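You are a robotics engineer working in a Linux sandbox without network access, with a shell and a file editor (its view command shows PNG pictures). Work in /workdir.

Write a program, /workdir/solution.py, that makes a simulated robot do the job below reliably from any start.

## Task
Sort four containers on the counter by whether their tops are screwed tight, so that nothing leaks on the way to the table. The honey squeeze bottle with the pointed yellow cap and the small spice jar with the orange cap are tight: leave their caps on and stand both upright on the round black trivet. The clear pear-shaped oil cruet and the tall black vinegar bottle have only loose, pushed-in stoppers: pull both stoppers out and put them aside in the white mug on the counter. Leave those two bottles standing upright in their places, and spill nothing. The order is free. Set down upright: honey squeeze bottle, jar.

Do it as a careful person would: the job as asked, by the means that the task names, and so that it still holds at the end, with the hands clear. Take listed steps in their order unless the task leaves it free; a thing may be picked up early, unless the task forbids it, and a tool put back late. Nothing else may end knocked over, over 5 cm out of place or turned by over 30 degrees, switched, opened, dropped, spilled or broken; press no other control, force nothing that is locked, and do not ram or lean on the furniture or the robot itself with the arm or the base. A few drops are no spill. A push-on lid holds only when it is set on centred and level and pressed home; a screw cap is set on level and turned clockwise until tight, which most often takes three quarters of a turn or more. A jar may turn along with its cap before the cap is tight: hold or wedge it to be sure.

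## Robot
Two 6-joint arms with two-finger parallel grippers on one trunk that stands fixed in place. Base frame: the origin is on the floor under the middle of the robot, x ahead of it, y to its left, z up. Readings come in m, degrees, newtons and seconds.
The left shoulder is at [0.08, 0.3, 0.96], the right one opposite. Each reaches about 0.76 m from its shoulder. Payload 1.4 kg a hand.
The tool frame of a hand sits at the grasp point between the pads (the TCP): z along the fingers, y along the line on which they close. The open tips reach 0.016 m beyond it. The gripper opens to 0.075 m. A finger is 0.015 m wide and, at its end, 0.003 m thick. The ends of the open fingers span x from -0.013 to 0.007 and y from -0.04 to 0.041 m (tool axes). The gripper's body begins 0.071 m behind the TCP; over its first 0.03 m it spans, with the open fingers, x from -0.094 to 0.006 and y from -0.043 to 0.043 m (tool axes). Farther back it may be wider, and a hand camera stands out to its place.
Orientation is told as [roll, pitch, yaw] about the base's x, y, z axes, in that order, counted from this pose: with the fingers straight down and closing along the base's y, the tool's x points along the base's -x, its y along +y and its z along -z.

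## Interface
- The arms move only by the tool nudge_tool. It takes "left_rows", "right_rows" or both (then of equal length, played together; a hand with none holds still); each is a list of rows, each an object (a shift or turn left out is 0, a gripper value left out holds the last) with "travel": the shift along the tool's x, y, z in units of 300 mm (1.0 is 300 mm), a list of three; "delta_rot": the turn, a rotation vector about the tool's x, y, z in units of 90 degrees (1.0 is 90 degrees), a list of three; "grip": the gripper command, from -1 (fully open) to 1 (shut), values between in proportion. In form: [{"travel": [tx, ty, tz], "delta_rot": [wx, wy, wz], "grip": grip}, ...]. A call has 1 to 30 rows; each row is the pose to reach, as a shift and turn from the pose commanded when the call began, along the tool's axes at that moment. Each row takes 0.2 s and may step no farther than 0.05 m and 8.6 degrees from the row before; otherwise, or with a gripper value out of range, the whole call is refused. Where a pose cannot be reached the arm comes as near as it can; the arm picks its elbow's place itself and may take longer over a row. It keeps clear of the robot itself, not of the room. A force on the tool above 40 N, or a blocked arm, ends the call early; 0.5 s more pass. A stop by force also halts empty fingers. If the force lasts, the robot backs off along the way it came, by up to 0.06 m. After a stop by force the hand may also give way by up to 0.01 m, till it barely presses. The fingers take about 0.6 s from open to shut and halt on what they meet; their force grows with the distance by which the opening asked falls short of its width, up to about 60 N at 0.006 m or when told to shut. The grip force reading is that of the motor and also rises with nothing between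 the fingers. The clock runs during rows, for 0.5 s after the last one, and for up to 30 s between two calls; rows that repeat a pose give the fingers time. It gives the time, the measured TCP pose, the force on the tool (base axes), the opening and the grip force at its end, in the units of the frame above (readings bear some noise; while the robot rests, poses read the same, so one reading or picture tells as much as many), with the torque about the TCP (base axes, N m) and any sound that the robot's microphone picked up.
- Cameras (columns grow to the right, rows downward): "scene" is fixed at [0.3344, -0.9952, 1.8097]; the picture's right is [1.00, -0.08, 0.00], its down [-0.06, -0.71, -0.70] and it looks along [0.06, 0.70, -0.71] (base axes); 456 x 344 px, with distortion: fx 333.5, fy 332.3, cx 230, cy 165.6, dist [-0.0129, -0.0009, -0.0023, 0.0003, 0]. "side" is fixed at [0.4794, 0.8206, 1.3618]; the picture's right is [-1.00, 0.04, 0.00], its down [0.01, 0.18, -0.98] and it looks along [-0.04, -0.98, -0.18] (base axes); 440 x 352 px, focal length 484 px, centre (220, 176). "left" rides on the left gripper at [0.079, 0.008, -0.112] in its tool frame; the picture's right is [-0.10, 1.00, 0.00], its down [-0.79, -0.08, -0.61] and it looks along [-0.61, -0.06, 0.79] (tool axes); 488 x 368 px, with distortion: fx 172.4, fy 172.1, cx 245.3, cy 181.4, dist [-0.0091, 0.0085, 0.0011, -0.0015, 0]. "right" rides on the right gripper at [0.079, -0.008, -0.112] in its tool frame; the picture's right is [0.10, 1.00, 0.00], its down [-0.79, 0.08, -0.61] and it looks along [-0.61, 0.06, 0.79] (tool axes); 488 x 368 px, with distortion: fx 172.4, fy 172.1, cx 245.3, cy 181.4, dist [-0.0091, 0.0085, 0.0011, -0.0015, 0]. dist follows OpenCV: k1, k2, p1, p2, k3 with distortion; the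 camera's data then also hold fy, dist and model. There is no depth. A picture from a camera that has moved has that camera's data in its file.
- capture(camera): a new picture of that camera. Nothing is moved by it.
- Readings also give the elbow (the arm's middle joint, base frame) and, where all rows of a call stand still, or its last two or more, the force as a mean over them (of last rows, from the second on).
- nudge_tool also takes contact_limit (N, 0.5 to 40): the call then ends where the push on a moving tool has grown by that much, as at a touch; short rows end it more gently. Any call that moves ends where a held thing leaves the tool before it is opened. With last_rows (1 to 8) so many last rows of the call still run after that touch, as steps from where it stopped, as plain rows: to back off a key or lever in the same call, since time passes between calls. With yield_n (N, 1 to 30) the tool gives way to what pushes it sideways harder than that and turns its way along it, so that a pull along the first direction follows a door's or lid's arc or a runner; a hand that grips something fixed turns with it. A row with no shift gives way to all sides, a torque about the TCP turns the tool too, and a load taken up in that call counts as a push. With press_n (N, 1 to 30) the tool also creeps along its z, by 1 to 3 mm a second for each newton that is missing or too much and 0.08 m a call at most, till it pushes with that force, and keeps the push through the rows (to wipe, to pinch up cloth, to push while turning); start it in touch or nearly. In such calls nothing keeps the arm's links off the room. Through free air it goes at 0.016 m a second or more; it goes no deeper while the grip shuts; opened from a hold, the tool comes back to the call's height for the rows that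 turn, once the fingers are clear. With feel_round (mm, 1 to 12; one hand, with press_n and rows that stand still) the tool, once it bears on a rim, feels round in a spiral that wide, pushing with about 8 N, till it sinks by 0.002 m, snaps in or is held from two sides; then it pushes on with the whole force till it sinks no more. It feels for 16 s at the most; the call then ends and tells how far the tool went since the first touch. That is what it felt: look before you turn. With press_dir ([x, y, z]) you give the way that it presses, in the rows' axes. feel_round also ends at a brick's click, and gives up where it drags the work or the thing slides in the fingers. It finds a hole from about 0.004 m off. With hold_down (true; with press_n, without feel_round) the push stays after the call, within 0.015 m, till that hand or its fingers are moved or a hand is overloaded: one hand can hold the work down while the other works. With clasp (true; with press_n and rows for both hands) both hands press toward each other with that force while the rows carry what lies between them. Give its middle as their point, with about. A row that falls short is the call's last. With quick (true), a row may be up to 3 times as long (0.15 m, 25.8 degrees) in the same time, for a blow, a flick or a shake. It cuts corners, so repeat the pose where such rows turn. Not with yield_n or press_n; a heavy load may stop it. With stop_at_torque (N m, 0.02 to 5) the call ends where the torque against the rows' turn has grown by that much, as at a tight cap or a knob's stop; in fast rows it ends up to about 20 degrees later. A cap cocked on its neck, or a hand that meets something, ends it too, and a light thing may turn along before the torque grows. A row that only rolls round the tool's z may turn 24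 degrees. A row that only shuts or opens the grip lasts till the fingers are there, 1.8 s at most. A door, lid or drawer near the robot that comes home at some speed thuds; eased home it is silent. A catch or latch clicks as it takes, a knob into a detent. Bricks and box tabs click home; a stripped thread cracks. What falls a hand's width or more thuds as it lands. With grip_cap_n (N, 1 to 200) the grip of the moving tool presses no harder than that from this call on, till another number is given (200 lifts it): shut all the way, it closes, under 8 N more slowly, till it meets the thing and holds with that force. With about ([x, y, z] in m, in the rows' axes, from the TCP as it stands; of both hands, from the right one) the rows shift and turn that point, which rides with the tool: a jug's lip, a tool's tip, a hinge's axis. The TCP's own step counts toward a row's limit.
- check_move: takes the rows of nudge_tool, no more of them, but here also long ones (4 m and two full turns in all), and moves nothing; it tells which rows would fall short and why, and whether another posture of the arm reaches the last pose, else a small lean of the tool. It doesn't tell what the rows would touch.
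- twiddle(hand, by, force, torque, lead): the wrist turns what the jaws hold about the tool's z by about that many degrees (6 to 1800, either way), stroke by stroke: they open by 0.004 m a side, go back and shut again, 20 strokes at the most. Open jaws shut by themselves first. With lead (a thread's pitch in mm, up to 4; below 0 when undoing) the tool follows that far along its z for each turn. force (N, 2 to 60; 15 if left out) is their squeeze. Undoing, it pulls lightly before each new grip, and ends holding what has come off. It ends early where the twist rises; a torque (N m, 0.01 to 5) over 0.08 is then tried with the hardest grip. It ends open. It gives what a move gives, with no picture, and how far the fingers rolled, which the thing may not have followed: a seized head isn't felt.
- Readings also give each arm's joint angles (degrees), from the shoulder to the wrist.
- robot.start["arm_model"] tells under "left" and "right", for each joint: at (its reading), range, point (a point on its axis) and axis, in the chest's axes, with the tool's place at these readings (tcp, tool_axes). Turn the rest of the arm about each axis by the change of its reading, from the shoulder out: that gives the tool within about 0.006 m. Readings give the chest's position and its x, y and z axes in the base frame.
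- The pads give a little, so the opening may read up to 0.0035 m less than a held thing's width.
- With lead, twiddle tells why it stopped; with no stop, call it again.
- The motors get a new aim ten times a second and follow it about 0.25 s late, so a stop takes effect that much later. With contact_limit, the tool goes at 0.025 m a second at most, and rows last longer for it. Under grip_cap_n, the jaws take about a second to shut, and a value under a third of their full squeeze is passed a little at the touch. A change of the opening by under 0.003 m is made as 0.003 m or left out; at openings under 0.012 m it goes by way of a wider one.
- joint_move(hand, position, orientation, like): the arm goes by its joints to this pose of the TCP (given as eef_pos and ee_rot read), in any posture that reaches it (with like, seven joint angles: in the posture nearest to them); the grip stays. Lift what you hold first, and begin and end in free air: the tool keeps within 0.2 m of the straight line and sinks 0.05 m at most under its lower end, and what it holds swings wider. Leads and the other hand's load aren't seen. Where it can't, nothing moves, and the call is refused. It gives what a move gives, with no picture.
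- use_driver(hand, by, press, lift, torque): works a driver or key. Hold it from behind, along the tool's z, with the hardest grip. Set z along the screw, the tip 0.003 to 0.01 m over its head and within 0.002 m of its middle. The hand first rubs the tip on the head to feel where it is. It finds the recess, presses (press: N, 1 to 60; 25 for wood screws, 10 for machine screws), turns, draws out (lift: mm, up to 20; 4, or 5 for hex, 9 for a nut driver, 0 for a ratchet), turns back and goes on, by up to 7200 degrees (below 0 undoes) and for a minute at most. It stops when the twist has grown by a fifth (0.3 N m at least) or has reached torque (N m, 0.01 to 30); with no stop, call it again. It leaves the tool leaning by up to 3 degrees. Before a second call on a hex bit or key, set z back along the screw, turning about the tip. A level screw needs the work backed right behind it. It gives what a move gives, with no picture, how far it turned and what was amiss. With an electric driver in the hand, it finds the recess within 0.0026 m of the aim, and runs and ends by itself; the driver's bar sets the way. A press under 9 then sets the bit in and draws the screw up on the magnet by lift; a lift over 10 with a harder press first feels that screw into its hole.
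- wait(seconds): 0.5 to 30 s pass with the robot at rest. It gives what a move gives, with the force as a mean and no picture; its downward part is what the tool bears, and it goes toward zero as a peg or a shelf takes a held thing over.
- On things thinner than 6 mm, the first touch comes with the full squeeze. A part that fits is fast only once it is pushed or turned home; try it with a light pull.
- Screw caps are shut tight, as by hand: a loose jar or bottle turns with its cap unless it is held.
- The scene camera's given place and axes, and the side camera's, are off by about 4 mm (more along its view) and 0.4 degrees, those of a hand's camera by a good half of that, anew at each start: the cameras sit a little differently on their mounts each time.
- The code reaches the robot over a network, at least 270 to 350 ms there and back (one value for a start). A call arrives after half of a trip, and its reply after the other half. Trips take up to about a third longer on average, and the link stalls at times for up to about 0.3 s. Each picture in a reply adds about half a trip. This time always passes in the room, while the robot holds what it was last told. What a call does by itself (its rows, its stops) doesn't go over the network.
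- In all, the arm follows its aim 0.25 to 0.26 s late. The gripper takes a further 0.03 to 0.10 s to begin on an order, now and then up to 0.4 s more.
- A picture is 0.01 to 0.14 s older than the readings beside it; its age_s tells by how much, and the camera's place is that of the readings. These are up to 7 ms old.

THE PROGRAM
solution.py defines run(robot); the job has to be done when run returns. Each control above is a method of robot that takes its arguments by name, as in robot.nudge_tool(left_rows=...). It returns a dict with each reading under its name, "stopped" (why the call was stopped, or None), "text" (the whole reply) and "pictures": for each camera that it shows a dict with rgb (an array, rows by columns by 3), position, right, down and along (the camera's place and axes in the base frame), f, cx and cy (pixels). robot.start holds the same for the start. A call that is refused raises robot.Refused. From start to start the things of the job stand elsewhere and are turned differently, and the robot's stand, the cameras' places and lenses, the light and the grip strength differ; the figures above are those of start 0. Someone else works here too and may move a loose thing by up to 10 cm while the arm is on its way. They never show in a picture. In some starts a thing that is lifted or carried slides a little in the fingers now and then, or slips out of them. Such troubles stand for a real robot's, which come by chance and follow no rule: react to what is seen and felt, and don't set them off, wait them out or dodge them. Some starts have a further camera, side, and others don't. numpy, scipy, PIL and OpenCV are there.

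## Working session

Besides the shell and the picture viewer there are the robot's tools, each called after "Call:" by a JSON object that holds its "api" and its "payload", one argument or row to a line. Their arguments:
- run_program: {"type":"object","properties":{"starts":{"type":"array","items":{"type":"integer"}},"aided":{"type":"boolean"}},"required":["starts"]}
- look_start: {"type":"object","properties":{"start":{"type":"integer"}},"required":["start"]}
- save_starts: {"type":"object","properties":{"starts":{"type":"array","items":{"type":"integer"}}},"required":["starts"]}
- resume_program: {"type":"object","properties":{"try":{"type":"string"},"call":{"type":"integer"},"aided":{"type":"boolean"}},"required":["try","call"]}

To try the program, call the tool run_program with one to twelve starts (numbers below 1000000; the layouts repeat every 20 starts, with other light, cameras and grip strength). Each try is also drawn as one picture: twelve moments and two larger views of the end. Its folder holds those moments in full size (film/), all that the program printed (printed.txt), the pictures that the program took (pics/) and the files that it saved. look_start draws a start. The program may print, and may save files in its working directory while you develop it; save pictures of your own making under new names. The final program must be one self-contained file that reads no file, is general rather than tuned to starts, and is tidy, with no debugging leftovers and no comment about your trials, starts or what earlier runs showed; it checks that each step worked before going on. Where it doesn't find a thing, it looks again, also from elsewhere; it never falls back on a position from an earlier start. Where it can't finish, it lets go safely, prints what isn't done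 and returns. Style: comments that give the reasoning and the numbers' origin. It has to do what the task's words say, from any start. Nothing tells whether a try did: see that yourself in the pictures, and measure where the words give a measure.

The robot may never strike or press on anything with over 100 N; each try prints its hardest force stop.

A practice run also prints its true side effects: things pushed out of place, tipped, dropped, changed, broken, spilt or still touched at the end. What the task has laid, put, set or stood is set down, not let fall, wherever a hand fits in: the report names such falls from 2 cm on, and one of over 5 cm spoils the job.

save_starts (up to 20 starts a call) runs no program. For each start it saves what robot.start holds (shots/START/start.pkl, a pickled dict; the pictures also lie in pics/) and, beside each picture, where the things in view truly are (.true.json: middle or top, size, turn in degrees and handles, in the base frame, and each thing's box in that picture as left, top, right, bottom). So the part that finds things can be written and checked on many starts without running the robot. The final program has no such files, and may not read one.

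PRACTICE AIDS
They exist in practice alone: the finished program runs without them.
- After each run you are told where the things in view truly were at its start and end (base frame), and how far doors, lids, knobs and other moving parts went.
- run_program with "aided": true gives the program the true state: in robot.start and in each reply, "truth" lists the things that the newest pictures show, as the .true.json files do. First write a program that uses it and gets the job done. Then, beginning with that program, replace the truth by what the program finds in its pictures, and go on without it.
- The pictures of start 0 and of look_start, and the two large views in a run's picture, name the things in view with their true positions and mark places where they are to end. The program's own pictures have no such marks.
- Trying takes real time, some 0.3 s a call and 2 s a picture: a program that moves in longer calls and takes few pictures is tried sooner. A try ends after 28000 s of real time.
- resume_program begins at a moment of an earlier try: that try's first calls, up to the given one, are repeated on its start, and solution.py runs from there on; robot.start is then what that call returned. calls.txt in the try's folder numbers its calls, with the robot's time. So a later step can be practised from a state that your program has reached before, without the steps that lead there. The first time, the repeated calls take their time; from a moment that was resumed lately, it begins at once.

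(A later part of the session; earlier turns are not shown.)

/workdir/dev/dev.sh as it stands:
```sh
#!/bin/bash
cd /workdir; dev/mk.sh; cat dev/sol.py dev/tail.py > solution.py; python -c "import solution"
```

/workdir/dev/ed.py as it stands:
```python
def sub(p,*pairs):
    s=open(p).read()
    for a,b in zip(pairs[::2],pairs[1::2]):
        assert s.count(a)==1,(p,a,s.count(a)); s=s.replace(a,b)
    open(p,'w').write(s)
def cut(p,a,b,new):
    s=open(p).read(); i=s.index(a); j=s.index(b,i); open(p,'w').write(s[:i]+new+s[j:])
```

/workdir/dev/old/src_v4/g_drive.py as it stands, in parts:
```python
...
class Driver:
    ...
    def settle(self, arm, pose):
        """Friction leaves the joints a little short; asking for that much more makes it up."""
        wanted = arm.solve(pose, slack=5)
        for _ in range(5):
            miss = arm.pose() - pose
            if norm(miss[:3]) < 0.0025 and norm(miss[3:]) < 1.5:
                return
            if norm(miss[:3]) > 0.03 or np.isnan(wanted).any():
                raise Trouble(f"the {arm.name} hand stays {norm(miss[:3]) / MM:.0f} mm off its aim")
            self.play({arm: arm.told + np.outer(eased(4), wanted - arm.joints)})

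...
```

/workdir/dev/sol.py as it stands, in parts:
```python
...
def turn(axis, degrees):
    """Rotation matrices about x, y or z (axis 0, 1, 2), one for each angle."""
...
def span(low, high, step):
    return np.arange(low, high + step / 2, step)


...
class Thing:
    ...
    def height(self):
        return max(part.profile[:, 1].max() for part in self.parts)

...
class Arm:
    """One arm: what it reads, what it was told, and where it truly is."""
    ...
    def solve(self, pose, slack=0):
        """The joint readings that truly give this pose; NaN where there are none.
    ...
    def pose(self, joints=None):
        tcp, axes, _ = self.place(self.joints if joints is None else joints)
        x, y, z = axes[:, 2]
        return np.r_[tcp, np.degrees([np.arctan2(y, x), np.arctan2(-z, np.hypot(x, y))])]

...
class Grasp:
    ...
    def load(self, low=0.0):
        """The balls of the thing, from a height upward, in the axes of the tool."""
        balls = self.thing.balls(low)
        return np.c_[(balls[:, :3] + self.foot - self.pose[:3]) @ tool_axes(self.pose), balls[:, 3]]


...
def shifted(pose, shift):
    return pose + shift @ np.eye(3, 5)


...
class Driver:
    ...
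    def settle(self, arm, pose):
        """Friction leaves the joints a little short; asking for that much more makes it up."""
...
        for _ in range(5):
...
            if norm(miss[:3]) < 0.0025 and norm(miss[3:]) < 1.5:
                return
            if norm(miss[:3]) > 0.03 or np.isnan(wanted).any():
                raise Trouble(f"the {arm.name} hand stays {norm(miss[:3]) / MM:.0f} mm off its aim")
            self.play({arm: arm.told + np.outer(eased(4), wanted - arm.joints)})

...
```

Call:
{"api": "resume_program", "payload": {
  "try": "032_start97",
  "call": 150,
  "aided": true
}}

```text
start 97: the program ran to its end; ended at 398 s after 29 calls; force stops 2, the hardest at 40 N; side effects: none; picture: runs/033_start97/film.png
truly, at the start (base frame, m): honey bottle middle [0.738, -0.075, 0.997], turned -155.0 degrees; trivet top [0.664, -0.3, 0.948], turned 96.0 degrees; turmeric jar middle [0.757, 0.02, 0.98], turned 70.0 degrees; olive oil cruet middle [0.636, 0.28, 1.047], turned 145.0 degrees; olive oil cruet stopper middle [0.636, 0.28, 1.184], turned 145.0 degrees; white mug middle [0.605, -0.119, 0.981], turned -19.0 degrees; balsamic vinegar bottle middle [0.583, 0.16, 1.062], turned 121.0 degrees; balsamic vinegar bottle stopper middle [0.583, 0.16, 1.21], turned 121.0 degrees; trivet middle [0.664, -0.3, 0.939], turned 96.0 degrees; far right drawer middle [0.718, -0.303, 0.806], slid to 0.0 (shut 0.0, open 0.38); rear right burner knob middle [0.458, 0.624, 0.774], turned to 0.0 degrees (shut 0.0, open 180.0); right top drawer middle [0.718, 0.164, 0.806], slid to 0.0 (shut 0.0, open 0.38); front right burner knob middle [0.458, 0.711, 0.774], turned to 0.0 degrees (shut 0.0, open 180.0); glass butter dish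 middle [0.835, -0.31, 0.936], turned -96.0 degrees; butter middle [0.835, -0.307, 0.95], turned -96.0 degrees; butter dish cover middle [0.835, -0.31, 0.961], turned -96.0 degrees
truly, at the end (base frame, m): honey bottle middle [0.66, -0.266, 1.015], turned -141.0 degrees; trivet top [0.664, -0.3, 0.948], turned 96.0 degrees; turmeric jar middle [0.757, 0.02, 0.98], turned 70.0 degrees; olive oil cruet middle [0.634, 0.28, 1.047], turned 145.0 degrees; olive oil cruet stopper middle [0.634, 0.28, 1.184], turned 145.0 degrees; white mug middle [0.605, -0.119, 0.981], turned -19.0 degrees; balsamic vinegar bottle middle [0.582, 0.16, 1.062], turned 121.0 degrees; balsamic vinegar bottle stopper middle [0.633, -0.134, 0.963], turned 136.0 degrees; turmeric jar cap middle [0.757, 0.02, 1.024], turned 70.0 degrees; right browning dial middle [0.853, -0.003, 0.993], turned to 25.0 degrees (shut -125.0, open 125.0); left browning dial middle [0.853, 0.137, 0.993], turned to 25.0 degrees (shut -125.0, open 125.0); right toaster lever middle [0.944, 0.024, 1.027], slid to -0.0 (shut 0.0, open 0.056); steel spoon rest middle [0.875, -0.125, 0.939], turned -102.0 degrees; left toaster lever middle [0.944, 0.109, 1.027], slid to -0.0 (shut 0.0, open 0.056); four-slot toaster middle [0.971, 0.067, 1.013], turned -90.0 degrees; right top drawer middle [0.718, 0.164, 0.806], slid to 0.0 (shut 0.0, open 0.38)
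truly, parts that move: far right drawer slides from 0 (shut) to 380 (open) mm: 0 at the start, 0 to 0 on the way, 0 at the end; rear right burner knob turns from 0 (shut) to 180 (open) degrees: 0 at the start, 0 to 0 on the way, 0 at the end; right top drawer slides from 0 (shut) to 380 (open) mm: 0 at the start, 0 to 0 on the way, 0 at the end; front right burner knob turns from 0 (shut) to 180 (open) degrees: 0 at the start, 0 to 0 on the way, 0 at the end; left browning dial turns from -125 (shut) to 125 (open) degrees: 25 at the start, 25 to 25 on the way, 25 at the end; right browning dial turns from -125 (shut) to 125 (open) degrees: 25 at the start, 25 to 25 on the way, 25 at the end; left toaster lever slides from 0 (shut) to 56 (open) mm: -0 at the start, -0 to -0 on the way, -0 at the end; right toaster lever slides from 0 (shut) to 56 (open) mm: -0 at the start, -0 to -0 on the way, -0 at the end
start 355.4 [ 749.4   21.9 1055.4] 67.2 26.2 -1.3 [-12.1, 5.4, 0.1] 
  wait 356.8 [ 749.4   22.  1056.4] 67.1 26.1 -1.3 [-9.2, 4.4, -0.8] 
  wait 358.1 [ 749.4   22.  1056.4] 67.2 26.1 -1.2 [-8.8, 3.5, -0.5] 
  wait 359.5 [ 749.4   22.1 1056.4] 67.2 26.1 -1.2 [-9.0, 4.0, -2.0] 
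  wait 360.8 [ 749.5   22.1 1056.5] 67.2 26.1 -1.2 [-8.7, 2.8, 0.6] 
  wait 362.2 [ 749.5   22.2 1056.5] 67.2 26.0 -1.2 [-8.2, 3.5, -1.4] 
move -5 0 364.1 [ 749.7   22.2 1055.8] 68.1 23.8 0.7 [0.2, -0.2, 0.4] 
  wait 365.4 [ 749.7   22.3 1055.6] 68.1 23.8 0.7 [0.2, 0.1, 0.7] 
  wait 366.8 [ 749.8   22.3 1055.6] 68.1 23.8 0.7 [0.2, -0.4, 0.3] 
  wait 368.1 [ 749.8   22.3 1055.5] 68.1 23.8 0.7 [0.6, -1.1, 0.8] 
move 5 0 370.0 [ 750.7   21.8 1039.6] 68.5 25.6 -0.4 [9.0, -5.8, 1.8] 
  wait 371.4 [ 750.7   21.8 1039.6] 68.5 25.6 -0.4 [9.9, -5.1, 2.5] 
  wait 372.7 [ 750.7   21.8 1039.5] 68.5 25.7 -0.4 [10.2, -5.1, 1.6] 
  wait 374.1 [ 750.7   21.9 1039.5] 68.5 25.7 -0.4 [8.4, -4.3, 1.5] 
move -10 0 376.1 [ 750.6   21.7 1038.5] 69.8 22.7 2.1 [10.4, -4.3, 2.8] stopped in row 5 (left hand): the force 
  wait 377.4 [ 750.3   21.7 1038.3] 69.6 23.1 2.0 [6.5, -3.0, 1.1] 
  wait 378.8 [ 750.2   21.7 1038.3] 69.6 23.1 2.0 [7.6, -3.2, 1.2] 
  wait 380.2 [ 750.2   21.7 1038.3] 69.5 23.1 2.0 [7.0, -3.7, 1.1] 
move 0 1.5 382.0 [ 749.4   22.2 1036.5] 68.8 24.6 1.8 [-25.1, 11.4, -4.2] 
  wait 383.4 [ 749.4   22.2 1036.5] 68.8 24.6 1.8 [-24.4, 11.5, -3.4] 
  wait 384.7 [ 749.4   22.2 1036.5] 68.8 24.6 1.8 [-25.1, 12.8, -4.5] 
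  wait 386.1 [ 749.4   22.2 1036.5] 68.8 24.6 1.8 [-24.4, 11.5, -4.2] 
move 10 0 387.3 [ 749.9   21.3 1019.1] 70.4 23.6 3.0 [10.2, -5.4, 1.5] stopped in row 2 (left hand): the force 
  wait 388.7 [ 749.2   21.2 1036.9] 69.3 23.4 2.5 [9.1, -4.5, 3.2] 
  wait 390.0 [ 749.2   21.3 1036.9] 69.3 23.4 2.4 [9.4, -4.6, 2.3] 
  wait 391.4 [ 749.1   21.3 1036.9] 69.3 23.5 2.4 [9.0, -3.9, 1.7] 
move 0 -3 393.8 [ 746.5   21.6 1036.4] 67.0 27.9 0.6 [-8.7, 3.9, -1.6] stopped in row 5 (left hand): the arm wa
  wait 395.1 [ 746.5   21.6 1036.7] 67.0 27.8 0.6 [-8.5, 3.8, -1.4] 
  wait 396.5 [ 746.6   21.6 1036.8] 67.0 27.8 0.6 [-8.2, 4.3, -1.5] 
  wait 397.8 [ 746.6   21.6 1036.9] 67.0 27.8 0.6 [-7.3, 3.3, -1.6]
```

```bash
cd /workdir; cp -r src dev/old/src_v4; python - <<'E'
import sys; sys.path.insert(0,'dev')
from ed import sub
sub('src/g_drive.py','''        wanted = arm.solve(pose, slack=5)
        for _ in range(5):
            miss = arm.pose() - pose
''','''        # A nearly straight elbow turns far for a millimetre along the fingers, and the friction
        # of that turn upsets the height. Under 1.2 mm a degree, it is spared the last 3 mm.
        along = span(-0.003, 0.003, 0.0002)
        aims = shifted(pose, np.outer(along, turn(2, pose[3])[:, 0]))
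        joints = arm.solve(aims, slack=5)
        for _ in range(5):
            prices = abs(along) + 0.0012 * abs(joints[:, 2] - arm.joints[2])
            best = np.argmin(np.nan_to_num(prices, nan=1.0))
            wanted, miss = joints[best], arm.pose() - aims[best]
''')
E
dev/dev.sh; sed -n '/def settle/,/def weigh/p' solution.py; python - <<'E'
import sys; sys.path.insert(0,'/workdir/dev')
from sol import *
a=Arm('left',1)
for e in (24,28,32,36,40,45,60,90):
    q=np.array([0,60.,e,90-60-e+30-24,0,0]); p=a.pose(q); p2=shifted(p,-0.0005*turn(2,p[3])[:,0])
    print(e,p.round(3),'mm/deg',round(0.5/abs(a.solve(p2,5)[2]-e),2))
E
```

```text
    def settle(self, arm, pose):
        """Friction leaves the joints a little short; asking for that much more makes it up."""
        # A nearly straight elbow turns far for a millimetre along the fingers, and the friction
        # of that turn upsets the height. Under 1.2 mm a degree, it is spared the last 3 mm.
        along = span(-0.003, 0.003, 0.0002)
        aims = shifted(pose, np.outer(along, turn(2, pose[3])[:, 0]))
        joints = arm.solve(aims, slack=5)
        for _ in range(5):
            prices = abs(along) + 0.0012 * abs(joints[:, 2] - arm.joints[2])
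            best = np.argmin(np.nan_to_num(prices, nan=1.0))
            wanted, miss = joints[best], arm.pose() - aims[best]
            if norm(miss[:3]) < 0.0025 and norm(miss[3:]) < 1.5:
                return
            if norm(miss[:3]) > 0.03 or np.isnan(wanted).any():
                raise Trouble(f"the {arm.name} hand stays {norm(miss[:3]) / MM:.0f} mm off its aim")
            self.play({arm: arm.told + np.outer(eased(4), wanted - arm.joints)})

    def weigh(self, arm, pose):
24 [0.781 0.3   1.108 0.    6.   ] mm/deg 0.47
28 [0.786 0.3   1.092 0.    6.   ] mm/deg 0.62
32 [0.79  0.3   1.075 0.    6.   ] mm/deg 0.78
36 [0.793 0.3   1.057 0.    6.   ] mm/deg 0.93
40 [0.795 0.3   1.04  0.    6.   ] mm/deg 1.08
45 [0.795 0.3   1.018 0.    6.   ] mm/deg 1.26
60 [0.785 0.3   0.953 0.    6.   ] mm/deg 1.79
90 [0.718 0.3   0.841 0.    6.   ] mm/deg 2.8
```

Call:
{"api": "run_program", "payload": {
  "starts": [97,157,57,77],
  "aided": true
}}

```text
start 97: the program ran to its end; ended at 733 s after 305 calls; force stops 1, the hardest at 40 N; side effects: none; picture: runs/034_start97/film.png
truly, at the start (base frame, m): honey bottle middle [0.738, -0.075, 0.997], turned -155.0 degrees; trivet top [0.664, -0.3, 0.948], turned 96.0 degrees; turmeric jar middle [0.757, 0.02, 0.98], turned 70.0 degrees; olive oil cruet middle [0.636, 0.28, 1.047], turned 145.0 degrees; olive oil cruet stopper middle [0.636, 0.28, 1.184], turned 145.0 degrees; white mug middle [0.605, -0.119, 0.981], turned -19.0 degrees; balsamic vinegar bottle middle [0.583, 0.16, 1.062], turned 121.0 degrees; balsamic vinegar bottle stopper middle [0.583, 0.16, 1.21], turned 121.0 degrees; trivet middle [0.664, -0.3, 0.939], turned 96.0 degrees; far right drawer middle [0.718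, -0.303, 0.806], slid to 0.0 (shut 0.0, open 0.38); rear right burner knob middle [0.458, 0.624, 0.774], turned to 0.0 degrees (shut 0.0, open 180.0); right top drawer middle [0.718, 0.164, 0.806], slid to 0.0 (shut 0.0, open 0.38); front right burner knob middle [0.458, 0.711, 0.774], turned to 0.0 degrees (shut 0.0, open 180.0); glass butter dish middle [0.835, -0.31, 0.936], turned -96.0 degrees; butter middle [0.835, -0.307, 0.95], turned -96.0 degrees; butter dish cover middle [0.835, -0.31, 0.961], turned -96.0 degrees
truly, at the end (base frame, m): honey bottle middle [0.678, -0.327, 1.015], turned -147.0 degrees; trivet top [0.664, -0.3, 0.948], turned 96.0 degrees; turmeric jar middle [0.633, -0.275, 0.998], turned -14.0 degrees; olive oil cruet middle [0.633, 0.281, 1.047], turned 146.0 degrees; white mug middle [0.605, -0.119, 0.981], turned -19.0 degrees; balsamic vinegar bottle middle [0.583, 0.16, 1.063], turned 121.0 degrees; turmeric jar cap middle [0.633, -0.275, 1.042], turned -14.0 degrees; honey bottle cap middle [0.678, -0.327, 1.093], turned -147.0 degrees; trivet middle [0.664, -0.3, 0.939], turned 96.0 degrees
truly, parts that move: far right drawer slides from 0 (shut) to 380 (open) mm: 0 at the start, 0 to 0 on the way, 0 at the end; rear right burner knob turns from 0 (shut) to 180 (open) degrees: 0 at the start, 0 to 0 on the way, 0 at the end; right top drawer slides from 0 (shut) to 380 (open) mm: 0 at the start, 0 to 0 on the way, 0 at the end; front right burner knob turns from 0 (shut) to 180 (open) degrees: 0 at the start, 0 to 0 on the way, 0 at the end; left browning dial turns from -125 (shut) to 125 (open) degrees: 25 at the start, 25 to 25 on the way, 25 at the end; right browning dial turns from -125 (shut) to 125 (open) degrees: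 25 at the start, 25 to 25 on the way, 25 at the end; left toaster lever slides from 0 (shut) to 56 (open) mm: -0 at the start, -0 to -0 on the way, -0 at the end; right toaster lever slides from 0 (shut) to 56 (open) mm: -0 at the start, -0 to -0 on the way, -0 at the end
Trouble with the spice jar: stopped in row 5 (left hand): the arm was blocked (hand on something outside); the commanded pose is now the measured one.
Trouble with the spice jar: stopped in row 5 (left hand): the held thing left the tool; the commanded pose is now the measured one.
While freeing the left hand: stopped in row 4 (left hand): the force on the tool passed its limit at 40 N (the readings are from after the stop); the commanded pose is now the measured one.
Done.

start 157: the program ran to its end; ended at 661 s after 308 calls; force stops 0; side effects: none; picture: runs/034_start157/film.png
truly, at the start (base frame, m): honey bottle middle [0.738, -0.075, 0.997], turned -155.0 degrees; trivet top [0.664, -0.3, 0.948], turned 96.0 degrees; turmeric jar middle [0.757, 0.02, 0.98], turned 70.0 degrees; olive oil cruet middle [0.636, 0.28, 1.047], turned 145.0 degrees; olive oil cruet stopper middle [0.636, 0.28, 1.184], turned 145.0 degrees; white mug middle [0.605, -0.119, 0.981], turned -19.0 degrees; balsamic vinegar bottle middle [0.583, 0.16, 1.062], turned 121.0 degrees; balsamic vinegar bottle stopper middle [0.583, 0.16, 1.21], turned 121.0 degrees; trivet middle [0.664, -0.3, 0.939], turned 96.0 degrees; far right drawer middle [0.718, -0.303, 0.806], slid to 0.0 (shut 0.0, open 0.38); rear right burner knob middle [0.458, 0.624, 0.774], turned to 0.0 degrees (shut 0.0, open 180.0); right top drawer middle [0.718, 0.164, 0.806], slid to 0.0 (shut 0.0, open 0.38); glass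 butter dish middle [0.835, -0.31, 0.936], turned -96.0 degrees; butter middle [0.835, -0.307, 0.95], turned -96.0 degrees; butter dish cover middle [0.835, -0.31, 0.961], turned -96.0 degrees
truly, at the end (base frame, m): honey bottle middle [0.694, -0.298, 1.015], turned -145.0 degrees; trivet top [0.664, -0.3, 0.948], turned 96.0 degrees; turmeric jar middle [0.626, -0.297, 0.998], turned 24.0 degrees; olive oil cruet middle [0.631, 0.279, 1.047], turned 145.0 degrees; white mug middle [0.612, -0.141, 0.981], turned 10.0 degrees; balsamic vinegar bottle middle [0.582, 0.161, 1.062], turned 121.0 degrees; turmeric jar cap middle [0.626, -0.297, 1.042], turned 24.0 degrees; honey bottle cap middle [0.694, -0.298, 1.093], turned -145.0 degrees; trivet middle [0.664, -0.3, 0.939], turned 96.0 degrees
truly, parts that move: far right drawer slides from 0 (shut) to 380 (open) mm: 0 at the start, 0 to 0 on the way, 0 at the end; rear right burner knob turns from 0 (shut) to 180 (open) degrees: 0 at the start, 0 to 0 on the way, 0 at the end; right top drawer slides from 0 (shut) to 380 (open) mm: 0 at the start, 0 to 0 on the way, 0 at the end; left browning dial turns from -125 (shut) to 125 (open) degrees: 25 at the start, 25 to 25 on the way, 25 at the end; right browning dial turns from -125 (shut) to 125 (open) degrees: 25 at the start, 25 to 25 on the way, 25 at the end; left toaster lever slides from 0 (shut) to 56 (open) mm: -0 at the start, -0 to -0 on the way, -0 at the end; right toaster lever slides from 0 (shut) to 56 (open) mm: -0 at the start, -0 to -0 on the way, -0 at the end; microwave door button turns from 0 (shut) to 12 (open) degrees: -0 at the start, -0 to -0 on the way, -0 at the end
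Done.

start 57: the program ran to its end; ended at 662 s after 294 calls; force stops 0; side effects: none; picture: runs/034_start57/film.png
truly, at the start (base frame, m): honey bottle middle [0.738, -0.075, 0.997], turned -155.0 degrees; trivet top [0.664, -0.3, 0.948], turned 96.0 degrees; turmeric jar middle [0.757, 0.02, 0.98], turned 70.0 degrees; olive oil cruet middle [0.636, 0.28, 1.047], turned 145.0 degrees; olive oil cruet stopper middle [0.636, 0.28, 1.184], turned 145.0 degrees; white mug middle [0.605, -0.119, 0.981], turned -19.0 degrees; balsamic vinegar bottle middle [0.583, 0.16, 1.062], turned 121.0 degrees; balsamic vinegar bottle stopper middle [0.583, 0.16, 1.21], turned 121.0 degrees; trivet middle [0.664, -0.3, 0.939], turned 96.0 degrees; far right drawer middle [0.718, -0.303, 0.806], slid to 0.0 (shut 0.0, open 0.38); rear right burner knob middle [0.458, 0.624, 0.774], turned to 0.0 degrees (shut 0.0, open 180.0); right top drawer middle [0.718, 0.164, 0.806], slid to 0.0 (shut 0.0, open 0.38); glass butter dish middle [0.835, -0.31, 0.936], turned -96.0 degrees; butter middle [0.835, -0.307, 0.95], turned -96.0 degrees; butter dish cover middle [0.835, -0.31, 0.961], turned -96.0 degrees
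truly, at the end (base frame, m): honey bottle middle [0.68, -0.268, 1.015], turned -141.0 degrees; trivet top [0.664, -0.3, 0.948], turned 96.0 degrees; turmeric jar middle [0.642, -0.33, 0.998], turned 107.0 degrees; olive oil cruet middle [0.634, 0.279, 1.047], turned 145.0 degrees; white mug middle [0.605, -0.119, 0.981], turned -19.0 degrees; balsamic vinegar bottle middle [0.583, 0.16, 1.062], turned 120.0 degrees; turmeric jar cap middle [0.642, -0.33, 1.042], turned 107.0 degrees; honey bottle cap middle [0.68, -0.268, 1.093], turned -141.0 degrees; trivet middle [0.664, -0.3, 0.939], turned 96.0 degrees
truly, parts that move: far right drawer slides from 0 (shut) to 380 (open) mm: 0 at the start, 0 to 0 on the way, 0 at the end; rear right burner knob turns from 0 (shut) to 180 (open) degrees: 0 at the start, 0 to 0 on the way, 0 at the end; right top drawer slides from 0 (shut) to 380 (open) mm: 0 at the start, 0 to 0 on the way, 0 at the end; left browning dial turns from -125 (shut) to 125 (open) degrees: 25 at the start, 25 to 25 on the way, 25 at the end; right browning dial turns from -125 (shut) to 125 (open) degrees: 25 at the start, 25 to 25 on the way, 25 at the end; left toaster lever slides from 0 (shut) to 56 (open) mm: -0 at the start, -0 to -0 on the way, -0 at the end; right toaster lever slides from 0 (shut) to 56 (open) mm: -0 at the start, -0 to -0 on the way, -0 at the end; microwave door button turns from 0 (shut) to 12 (open) degrees: -0 at the start, -0 to -0 on the way, -0 at the end
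Trouble with the oil cruet: stopped in row 6 (left hand): the held thing left the tool; the commanded pose is now the measured one.
Done.

start 77: the program ran to its end; ended at 592 s after 266 calls; force stops 0; side effects: none; picture: runs/034_start77/film.png
truly, at the start (base frame, m): honey bottle middle [0.738, -0.075, 0.997], turned -155.0 degrees; trivet top [0.664, -0.3, 0.948], turned 96.0 degrees; turmeric jar middle [0.757, 0.02, 0.98], turned 70.0 degrees; olive oil cruet middle [0.636, 0.28, 1.047], turned 145.0 degrees; olive oil cruet stopper middle [0.636, 0.28, 1.184], turned 145.0 degrees; white mug middle [0.605, -0.119, 0.981], turned -19.0 degrees; balsamic vinegar bottle middle [0.583, 0.16, 1.062], turned 121.0 degrees; balsamic vinegar bottle stopper middle [0.583, 0.16, 1.21], turned 121.0 degrees; trivet middle [0.664, -0.3, 0.939], turned 96.0 degrees; far right drawer middle [0.718, -0.303, 0.806], slid to 0.0 (shut 0.0, open 0.38); rear right burner knob middle [0.458, 0.624, 0.774], turned to 0.0 degrees (shut 0.0, open 180.0); right top drawer middle [0.718, 0.164, 0.806], slid to 0.0 (shut 0.0, open 0.38); glass butter dish middle [0.835, -0.31, 0.936], turned -96.0 degrees; butter middle [0.835, -0.307, 0.95], turned -96.0 degrees; butter dish cover middle [0.835, -0.31, 0.961], turned -96.0 degrees; honey bottle cap middle [0.738, -0.075, 1.075], turned -155.0 degrees
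truly, at the end (base frame, m): honey bottle middle [0.679, -0.268, 1.015], turned -141.0 degrees; trivet top [0.664, -0.3, 0.948], turned 96.0 degrees; turmeric jar middle [0.637, -0.329, 0.998], turned 108.0 degrees; olive oil cruet middle [0.635, 0.275, 1.047], turned 145.0 degrees; olive oil cruet stopper middle [0.602, -0.129, 1.015], turned 67.0 degrees; white mug middle [0.605, -0.119, 0.981], turned -19.0 degrees; balsamic vinegar bottle middle [0.583, 0.16, 1.063], turned 121.0 degrees; turmeric jar cap middle [0.637, -0.329, 1.042], turned 108.0 degrees; honey bottle cap middle [0.679, -0.268, 1.093], turned -141.0 degrees; trivet middle [0.664, -0.3, 0.939], turned 96.0 degrees
truly, parts that move: far right drawer slides from 0 (shut) to 380 (open) mm: 0 at the start, 0 to 0 on the way, 0 at the end; rear right burner knob turns from 0 (shut) to 180 (open) degrees: 0 at the start, 0 to 0 on the way, 0 at the end; right top drawer slides from 0 (shut) to 380 (open) mm: 0 at the start, 0 to 0 on the way, 0 at the end; left browning dial turns from -125 (shut) to 125 (open) degrees: 25 at the start, 25 to 25 on the way, 25 at the end; right browning dial turns from -125 (shut) to 125 (open) degrees: 25 at the start, 25 to 25 on the way, 25 at the end; left toaster lever slides from 0 (shut) to 56 (open) mm: -0 at the start, -0 to -0 on the way, -0 at the end; right toaster lever slides from 0 (shut) to 56 (open) mm: -0 at the start, -0 to -0 on the way, -0 at the end; microwave door button turns from 0 (shut) to 12 (open) degrees: -0 at the start, -0 to -0 on the way, -0 at the end
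Done.
```

```bash
cd /workdir; python - <<'E'
import pickle
L=pickle.load(open('runs/034_start157/log.pkl','rb')); last=None
for i,(k,kw,r) in enumerate(L):
    for t in r.get('truth',[]) or []:
        if t['name']=='white mug' and 'centre' in t:
            s=(tuple(t['centre']),t['yaw'])
            if s!=last: print(i,k,s)
            last=s
E
grep -n "" runs/034_start157/trace.txt | sed -n '75,190p' | cut -c1-190
```

```text
0 start ((0.605, -0.119, 0.981), -19.0)
125 nudge_tool ((0.606, -0.12, 0.982), -19.0)
126 nudge_tool ((0.605, -0.119, 0.981), -19.0)
171 nudge_tool ((0.605, -0.131, 0.981), -4.0)
173 nudge_tool ((0.612, -0.141, 0.981), 10.0)
75:[103] pull oil cruet left r h228 y65 p8 m24
76:   grip[104] r 0.06 None -> 0.0607
77:   move[105] r 1 [ 0.534 -0.018  1.17 ] [65.  8.] miss [-2.   0.9  2.4  0.  -0.1] w0.00 o60.7
78:   look[108]  mug [4,-2,0] jar [4,-2,0] hon [5,-1,0] vin [3,-1,0] cru [3,-2,0]
79:   locate oil cruet [ 1.5  0.8 -0.1]
80:   move[110] r 2 [0.571 0.052 1.158] [65.  8.] miss [-1.8  0.1  1.9  0.   0. ] w0.00 o60.7
81:   settle[111] [-0.5  0.7  0.9  0.   0. ]
82:   look[114]  mug [4,-3,0] jar [4,-2,0] hon [5,-2,0] vin [3,-1,0] cru [3,-2,0]
83:   locate oil cruet [ 0.   1.9 -0. ]
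84:   settle[114] [ 1.2 -0.9  1.1 -0.  -0.1]
85:   grip[115] r 0 60 -> 0.0239
86:  !! 116 ['heard: pop']
87:[117] release right  
88:   move[119] r 2 [ 0.622 -0.128  1.082] [17. 35.] miss [-0.2  0.4  3.1  0.4 -0.3] w0.00 o23.9
89:   look[122]  mug [4,-3,0] jar [4,-2,0] hon [5,-2,0] vin [2,-1,0] tri [-1,0,0] cru [3,-3,0] TILT1
90:   locate mug [ 1.9 -1.4 -0.2]
91:   move[123] r 1 [ 0.624 -0.13   1.042] [17. 35.] miss [ 0.4  0.6 -7.3  0.2  0.6] w0.00 o23.9
92:   settle[124] [-0.1  0.3 -0.6  0.1 -0.1]
93:   grip[125] r 0.036 None -> 0.0359
94:   move[126] r 1 [ 0.622 -0.128  1.082] [17. 35.] miss [-2.  -0.1  2.  -0.1 -0.1] w0.00 o35.9
95:   grip[127] r 0 None -> 0.0
96:   move[128] r 1 [ 0.29 -0.3   1.16] [-0. 46.] miss [-0.6 -0.8  1.7 -0.1 -0.3] w0.00 o0.0
97:[128] carry left l h115 y-2 p0 m24
98:   move[129] l 1 [0.572 0.043 1.068] [-34.   0.] miss [ 2.5  0.6 -8.1  0.2  0.8] w4.40 o39.3
99:   move[130] l 1 [0.572 0.043 1.068] [-34.   0.] miss [ 0.5 -1.8 -1.8 -0.1 -0. ] w4.87 o39.3
100:   move[131] l 1 [0.517 0.123 1.068] [2. 0.] miss [ 0.6 -1.8  1.2 -0.3 -0.2] w4.87 o39.3
101:   move[132] l 1 [0.511 0.185 1.068] [0. 0.] miss [ 1.4 -1.8  2.7 -0.2 -0.5] w4.87 o39.3
102:   move[133] l 1 [0.524 0.218 1.068] [2. 0.] miss [-0.5 -1.2  3.8 -0.1 -0.9] w4.87 o39.3
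103:   move[134] l 1 [0.644 0.282 1.068] [-2.  0.] miss [-1.5 -0.3  8.8  0.  -1.3] w4.87 o39.3
104:   look[137]  mug [4,-3,0] jar [5,-2,0] hon [5,-2,0] vin [3,-1,0] cru [3,2,4] TILT1
105:   move[138] l 1 [0.644 0.282 1.052] [-2.  0.] miss [-0.7 -1.   7.2 -0.1 -0.7] w4.87 o39.3
106:[138] stand_down left
107:   move[139] l 1 [0.643 0.281 1.059] [-2.  0.] miss [ 0.2 -0.8 -7.6  0.   1.2] w-1.00 o39.3
108:   move[140] l 1 [0.643 0.281 1.051] [-2.  0.] miss [-0.8  0.1 -1.6  0.   0.6] w-1.00 o39.3
109:[141] let_go left 
110:   grip[142] l 0.075 None -> 0.075
111:   move[143] l 1 [0.564 0.285 1.058] [-2.  0.] miss [-0.3  0.2 -5.6  0.   1.1] w0.00 o75.0
112:   look[146]  mug [4,-2,0] jar [4,-1,0] hon [5,-2,0] vin [2,0,0] cru [4,2,0]
113:   move[147] l 1 [0.29 0.3  1.16] [ 0. 46.] miss [ 1.4  0.2  0.2 -0.2  0.4] w0.00 o75.0
114:   look[151]  mug [4,-3,0] jar [4,-1,0] hon [5,-2,0] vin [3,0,0] tri [-1,0,0] cru [4,2,0]
115:[151] deliver honey bottle
116:[151] take r h126 y-12 p0 m0
117:   grip[152] r 0.069 None -> 0.0693
118:   move[153] r 1 [ 0.671 -0.061  1.096] [-12.   0.] miss [-0.7  0.8  5.6  0.2 -0.6] w0.00 o69.3
119:   look[156]  mug [4,-3,0] jar [4,-1,0] hon [5,-2,0] vin [3,0,0] tri [-1,0,0] cru [5,1,0]
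120:   locate honey bottle [-0.8 -0.2  0.6]
121:   move[158] r 2 [ 0.748 -0.078  1.057] [-12.   0.] miss [-0.6 -0.9  5.9 -0.3 -0.4] w0.00 o69.3
122:   settle[159] [-0.1  0.1  1.1 -0.   0. ]
123:   look[162]  mug [4,-2,0] jar [4,-1,0] hon [5,-2,0] vin [3,0,0] tri [0,1,0] cru [4,2,0]
124:   locate honey bottle [-2.8 -2.5 -0.5]
125:   settle[165] [ 3.1 -1.  -0.8  0.2  0.1]
126:   grip[166] r 0 15 -> 0.025
127:[166] carry right r h126 y0 p0 m16
128:   move[167] r 1 [ 0.734 -0.078  1.104] [-12.   0.] miss [ 1.7  1.3 -9.6 -0.   0.6] w1.30 o25.0
129:   move[168] r 1 [ 0.734 -0.078  1.104] [-12.   0.] miss [ 1.3 -0.8  3.6  0.1 -0.8] w1.84 o25.0
130:   move[169] r 1 [ 0.641 -0.029  1.104] [-5.  0.] miss [ 0.7  1.9  0.2 -0.1 -0.6] w1.84 o25.0
131:   move[170] r 1 [ 0.566 -0.067  1.104] [-9.  0.] miss [ 1.1  1.7  0.4  0.2 -0.3] w1.84 o25.0
132:   move[171] r 1 [ 0.546 -0.12   1.104] [-5.  0.] miss [ 0.1  4.7  7.1  0.5 -1.5] w1.84 o25.0
133:   move[172] r 1 [ 0.546 -0.12   1.104] [-5.  0.] miss [-0.3  1.8  2.3  0.4 -0.7] w1.34 o25.0
134:   move[173] r 1 [ 0.569 -0.19   1.104] [-0.  0.] miss [ 0.4  0.8 -1.1 -0.  -0.2] w1.34 o25.0
135:   move[174] r 1 [ 0.704 -0.3    1.104] [0. 0.] miss [-1.4 -0.9  5.2 -0.1 -0.7] w1.34 o25.0
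136:   look[177]  mug [-3,10,0] jar [3,-1,0] hon [11,-4,6] TILT5 vin [3,0,0] tri [-1,0,0] cru [4,2,0]
137:   move[178] r 1 [ 0.704 -0.3    1.074] [0. 0.] miss [-0.3  0.9  6.6 -0.  -0.9] w1.34 o25.0
138:[178] stand_down right
139:   move[179] r 1 [ 0.704 -0.299  1.081] [0. 0.] miss [-0.   0.4 -2.1  0.1  0.5] w-1.00 o25.0
140:[180] let_go right 
141:   grip[181] r 0.069 None -> 0.0689
142:   move[182] r 1 [ 0.624 -0.3    1.086] [0. 0.] miss [ 0.6  0.5 -2.9 -0.   0.6] w0.00 o68.9
143:   look[185] ['honey bottle'] mug [-2,10,0] jar [4,-1,0] hon [4,-2,0] vin [3,0,0] tri [0,1,0] cru [4,2,0]
144:   move[186] r 1 [ 0.29 -0.3   1.16] [-0. 46.] miss [-1.3  1.   1.2  0.1 -0.4] w0.00 o68.9
145:   look[190]  mug [-3,9,0] jar [3,-1,0] hon [4,-3,0] vin [3,0,0] tri [-2,0,0] cru [4,2,0]
146:   move[191] l 1 [0.31 0.09 1.15] [ 0. 40.] miss [-1.6  0.6 -0.4  0.2  0.3] w0.00 o75.0
147:   move[193] l 1 [0.29 0.3  1.16] [ 0. 46.] miss [-0.6 -0.5  0.9  0.   0. ] w0.00 o75.0
148:   move[195] r 1 [ 0.31 -0.09  1.15] [-0. 40.] miss [-1.6 -0.4 -0.5  0.2  0.4] w0.00 o68.9
149:   move[197] r 1 [ 0.29 -0.3   1.16] [-0. 46.] miss [-1.8 -0.5  1.1 -0.3 -0.2] w0.00 o68.9
150:   look[204]  mug [0,3,0] jar [4,-1,0] hon [4,-2,0] vin [3,0,0] tri [-2,0,0] cru [4,2,0]
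151:[204] deliver spice jar
152:[204] take r h70 y0 p22 m21
153:   grip[205] r 0.069 None -> 0.0689
154:   move[206] r 1 [ 0.61  -0.299  1.03 ] [ 0. 22.] miss [-1.   0.7 -0.1 -0.   0. ] w0.00 o68.9
155:   look[209]  mug [0,3,0] jar [4,-1,0] hon [4,-2,0] vin [3,0,0] tri [-2,-1,0] cru [4,1,0]
156:   locate honey bottle [-0.9 -0.4  1.2]
157:   move[211] r 2 [ 0.689 -0.299  1.019] [ 0. 22.] miss [-0.7  1.2  2.1  0.1 -0. ] w0.00 o68.9
158:   settle[212] [-0.1  0.1 -0.3  0.   0.2]
159:   look[215]  mug [0,4,0] jar [4,-1,0] hon [5,-2,0] vin [3,0,0] tri [-2,0,0] cru [5,2,0]
160:   locate honey bottle [ 0.2  0.  -1. ]
161:   settle[216] [-0.3 -0.1 -0.9  0.   0.3]
162:   grip[217] r 0 15 -> 0.0468
163:[217] carry right r h70 y0 p22 m21
164:   move[218] r 1 [ 0.692 -0.299  1.048] [ 0. 22.] miss [ 1.2  0.5 -6.4  0.2  0.4] w1.30 o46.8
165:   move[219] r 1 [ 0.692 -0.299  1.048] [ 0. 22.] miss [ 1.5  0.4 -0.  -0.1 -0. ] w1.69 o46.8
166:   move[220] r 1 [ 0.703 -0.3    1.048] [ 0. 22.] miss [ 1.3 -0.4  7.7 -0.1 -1. ] w1.69 o46.8
167:   look[223]  mug [0,3,0] jar [4,-1,0] hon [6,-2,1] TILT1 vin [3,0,0] tri [-2,-1,0] cru [5,2,0]
168:   move[224] r 1 [ 0.703 -0.3    1.018] [ 0. 22.] miss [ 2.4  0.3  8.6  0.  -1.5] w1.69 o46.8
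169:[224] stand_down right
170:   move[225] r 1 [ 0.705 -0.299  1.027] [ 0. 22.] miss [-3.6 -0.  -9.4 -0.   2.1] w-1.00 o46.8
171:   move[226] r 1 [ 0.705 -0.299  1.017] [ 0. 22.] miss [-0.1 -0.1 -0.5 -0.   0.5] w-1.00 o46.8
172:[227] let_go right 
173:   grip[228] r 0.069 None -> 0.0689
174:   move[229] r 1 [ 0.623 -0.3    1.03 ] [ 0. 22.] miss [ 1.9  0.  -2.8  0.   0.4] w0.00 o68.9
175:   look[232]  mug [0,2,0] jar [4,-1,0] hon [4,-3,0] vin [3,0,0] tri [-3,1,0] cru [4,2,0]
176:   move[233] r 1 [ 0.29 -0.3   1.16] [-0. 46.] miss [-0.3  0.4 -0.9  0.  -0.2] w0.00 o68.9
177:   look[237]  mug [1,2,0] jar [3,-1,0] hon [3,-3,0] vin [3,0,0] tri [-3,0,0] cru [4,2,0]
178:[237] deliver spice jar
179:[237] take l h99 y-14 p4 m-5
180:   grip[238] l 0.063 None -> 0.063
181:   move[240] l 2 [0.689 0.037 1.041] [-14.   4.] miss [-1.3  0.3  3.9  0.1 -0.4] w0.00 o63.0
182:   look[243]  mug [0,1,0] jar [3,-2,0] hon [3,-4,0] vin [2,-1,0] cru [4,1,0]
183:   locate spice jar [ 0.8 -0.1 -0.2]
184:   move[245] l 2 [0.767 0.017 1.029] [-14.   4.] miss [-1.1 -0.7  4.5  0.2 -0.4] w0.00 o63.0
185:   settle[246] [ 0.1 -1.2 -0.5 -0.2  0.1]
186:   look[249]  mug [-1,1,0] jar [4,-2,0] hon [3,-4,0] vin [2,0,0] cru [4,1,0]
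187:   locate spice jar [1.4 0.  0.7]
188:   settle[252] [-1.7  0.6  1.9 -0.  -0.2]
189:   grip[253] l 0 25 -> 0.0378
190:[253] carry left l h99 y-31 p4 m15
```

```bash
cd /workdir; grep -n "" runs/034_start97/trace.txt | sed -n '95,175p' | cut -c1-190
```

```text
95:   move[124] r 1 [ 0.623 -0.124  1.082] [17. 35.] miss [-0.7 -0.2  1.5  0.1 -0.3] w0.00 o36.2
96:   grip[125] r 0 None -> 0.0
97:   move[126] r 1 [ 0.29 -0.3   1.16] [-0. 46.] miss [-2.  -0.9 -1.   0.4 -0.1] w0.00 o0.0
98:[126] carry left l h115 y-2 p0 m24
99:   move[127] l 1 [0.569 0.044 1.062] [-42.   0.] miss [ 1.4  1.7 -6.8  0.1  0.8] w4.40 o42.6
100:   move[128] l 1 [0.569 0.044 1.062] [-42.   0.] miss [ 0.8 -1.  -0.6 -0.1 -0.4] w4.81 o42.6
101:   move[129] l 1 [0.518 0.117 1.062] [-25.   0.] miss [ 1.8 -1.4  1.9  0.  -0.4] w4.81 o42.6
102:   move[130] l 1 [0.51  0.2   1.062] [-25.   0.] miss [ 0.4 -1.  -1.5  0.3  0.1] w4.81 o42.6
103:   move[131] l 1 [0.546 0.241 1.062] [-25.   0.] miss [ 0.7  1.   4.9  0.3 -0.9] w4.81 o42.6
104:   move[132] l 1 [0.644 0.283 1.062] [-2.  0.] miss [-0.8 -0.2  7.5 -0.1 -1.2] w4.81 o42.6
105:   look[135]  mug [3,1,0] jar [5,3,0] hon [3,2,0] vin [1,2,0] cru [4,2,5] TILT1
106:   move[136] l 1 [0.644 0.283 1.046] [-2.  0.] miss [ 0.7 -0.   7.7 -0.1 -0.9] w4.81 o42.6
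107:[136] stand_down left
108:   move[137] l 1 [0.645 0.283 1.053] [-2.  0.] miss [-1.5 -0.2 -8.  -0.1  1. ] w-1.00 o42.6
109:   move[138] l 1 [0.645 0.283 1.046] [-2.  0.] miss [-2.4 -0.3 -0.7  0.1  0.2] w-1.00 o42.6
110:[139] let_go left 
111:   grip[140] l 0.075 None -> 0.0746
112:   move[141] l 1 [0.564 0.285 1.058] [-2.  0.] miss [ 1.3 -1.1 -2.4 -0.1  0.6] w0.00 o74.6
113:   look[144]  mug [3,1,0] jar [4,3,0] hon [3,3,0] vin [1,3,0] cru [2,4,0]
114:   move[145] l 1 [0.29 0.3  1.16] [ 0. 46.] miss [ 2.8 -0.5 -3.8 -0.2  0.3] w0.00 o74.6
115:   look[149]  mug [3,0,0] jar [4,2,0] hon [3,2,0] vin [1,2,0] tri [-1,0,0] cru [2,3,0]
116:[149] deliver honey bottle
117:[149] take r h126 y-12 p0 m-3
118:   grip[150] r 0.069 None -> 0.069
119:   move[151] r 1 [ 0.662 -0.057  1.068] [-12.   0.] miss [-0.8  0.4  4.7 -0.  -0.3] w0.00 o69.0
120:   look[154]  mug [3,0,0] jar [4,3,0] hon [3,2,0] vin [2,2,0] tri [-1,1,0] cru [2,3,0]
121:   locate honey bottle [-0.7 -0.4 -0.2]
122:   move[156] r 2 [ 0.739 -0.073  1.056] [-12.   0.] miss [-0.6  1.   4.9 -0.2 -0.2] w0.00 o69.0
123:   settle[159] [ 0.6 -0.3 -2.2 -0.1  0.1]
124:   look[162]  mug [3,0,0] jar [3,2,0] hon [2,1,0] vin [2,1,0] tri [-1,1,0] cru [2,2,0]
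125:   locate honey bottle [-1.6 -1.4  0.2]
126:   settle[164] [-0.4 -0.3  1.3 -0.  -0.1]
127:   grip[165] r 0 15 -> 0.0264
128:[165] carry right r h126 y-3 p0 m11
129:   move[166] r 1 [ 0.732 -0.074  1.104] [-12.   0.] miss [-0.9  1.1  3.7  0.3 -0.3] w1.30 o26.4
130:   move[167] r 1 [ 0.609 -0.028  1.104] [-8.  0.] miss [ 1.6  2.2 -5.6  0.1  0.3] w1.30 o26.4
131:   move[168] r 1 [ 0.563 -0.037  1.104] [-8.  0.] miss [ 1.9  2.1 -5.6  0.   0.3] w1.30 o26.4
132:   move[169] r 1 [ 0.515 -0.07   1.104] [-15.   0.] miss [ 0.7  1.5 -1.8  0.1 -0.1] w1.30 o26.4
133:   move[170] r 1 [ 0.511 -0.113  1.104] [-16.   0.] miss [ 1.4  1.5 -2.4  0.2  0.1] w1.30 o26.4
134:   move[171] r 1 [ 0.534 -0.158  1.104] [-10.   0.] miss [ 0.8  0.2 -0.5 -0.2 -0.5] w1.30 o26.4
135:   move[172] r 1 [ 0.568 -0.198  1.104] [-9.  0.] miss [-0.9 -0.2  2.9 -0.2 -0.4] w1.30 o26.4
136:   move[173] r 1 [ 0.68  -0.33   1.104] [-3.  0.] miss [-1.2 -1.   1.8 -0.4 -0.5] w1.30 o26.4
137:   look[176]  mug [3,0,0] jar [3,2,0] hon [0,-3,3] vin [2,1,0] tri [-1,1,0] cru [2,2,0]
138:   move[177] r 1 [ 0.68  -0.33   1.074] [-3.  0.] miss [-0.6  0.1  3.5 -0.  -0.3] w1.30 o26.4
139:[177] stand_down right
140:   move[178] r 1 [ 0.679 -0.33   1.077] [-3.  0.] miss [-0.   0.8 -1.3 -0.   0.3] w-1.00 o26.4
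141:[179] let_go right 
142:   grip[180] r 0.069 None -> 0.0692
143:   move[181] r 1 [ 0.6   -0.326  1.086] [-3.  0.] miss [ 1.1  0.3 -4.4 -0.   0.4] w0.00 o69.2
144:   look[184]  mug [3,1,0] jar [3,3,0] hon [2,0,0] vin [2,2,0] tri [-2,2,0] cru [2,3,0]
145:   move[185] r 1 [ 0.29 -0.3   1.16] [-0. 46.] miss [ 1.2 -0.3 -2.6  0.   0.2] w0.00 o69.2
146:   look[189]  mug [3,1,0] jar [3,3,0] hon [2,1,0] vin [2,2,0] tri [-2,1,0] cru [2,3,0]
147:[189] deliver spice jar
148:[189] take l h99 y-7 p6 m-2
149:   grip[190] l 0.063 None -> 0.0632
150:   move[192] l 2 [0.68  0.033 1.041] [-7.  6.] miss [-2.1 -2.2  2.2  0.1 -0.4] w0.00 o63.2
151:   look[195]  mug [3,1,0] jar [3,4,0] hon [2,1,0] vin [2,3,0] tri [-1,2,0] cru [2,4,0]
152:   locate spice jar [0.2 0.6 0.2]
153:   move[197] l 2 [0.759 0.025 1.029] [-7.  6.] miss [-1.5 -1.1  7.2  0.1 -0.5] w0.00 o63.2
154:  !! 198 ['stops so far: 1', 'stopped in row 5 (left hand): the arm was blocked (hand on something outside); the commanded pose is now the measured one']
155:PRINT Trouble with the spice jar: stopped in row 5 (left hand): the arm was blocked (hand on something outside); the commanded pose is now the measured one.
156:[198] recover
157:[198] free_hand left
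158:  !! 199 ['stops so far: 1']
159:  !! 200 ['stops so far: 1']
160:  !! 201 ['stops so far: 1']
161:   move[201] l 3 [0.29 0.3  1.16] [ 0. 46.] miss [-4.1  2.2  1.9 -0.6 -1.5] w0.00 o63.2
162:[201] free_hand right
163:[201] free_hand left
164:[201] free_hand right
165:[201] free_hand left
166:[201] free_hand right
167:   look[205]  mug [3,0,0] jar [3,3,0] hon [2,0,0] vin [2,2,0] tri [-2,1,0] cru [2,3,0]
168:[205] deliver spice jar
169:[205] take l h99 y-7 p6 m-2
170:  !! 206 ['stops so far: 1']
171:   grip[206] l 0.063 None -> 0.0632
172:  !! 207 ['stops so far: 1']
173:  !! 208 ['stops so far: 1']
174:   move[208] l 2 [0.68  0.032 1.041] [-7.  6.] miss [-3.4  3.1 13.4 -0.  -1.3] w0.00 o63.2
175:   look[211]  mug [2,1,0] jar [3,3,0] hon [2,1,0] vin [2,2,0] tri [-2,1,0] cru [1,3,0]
```

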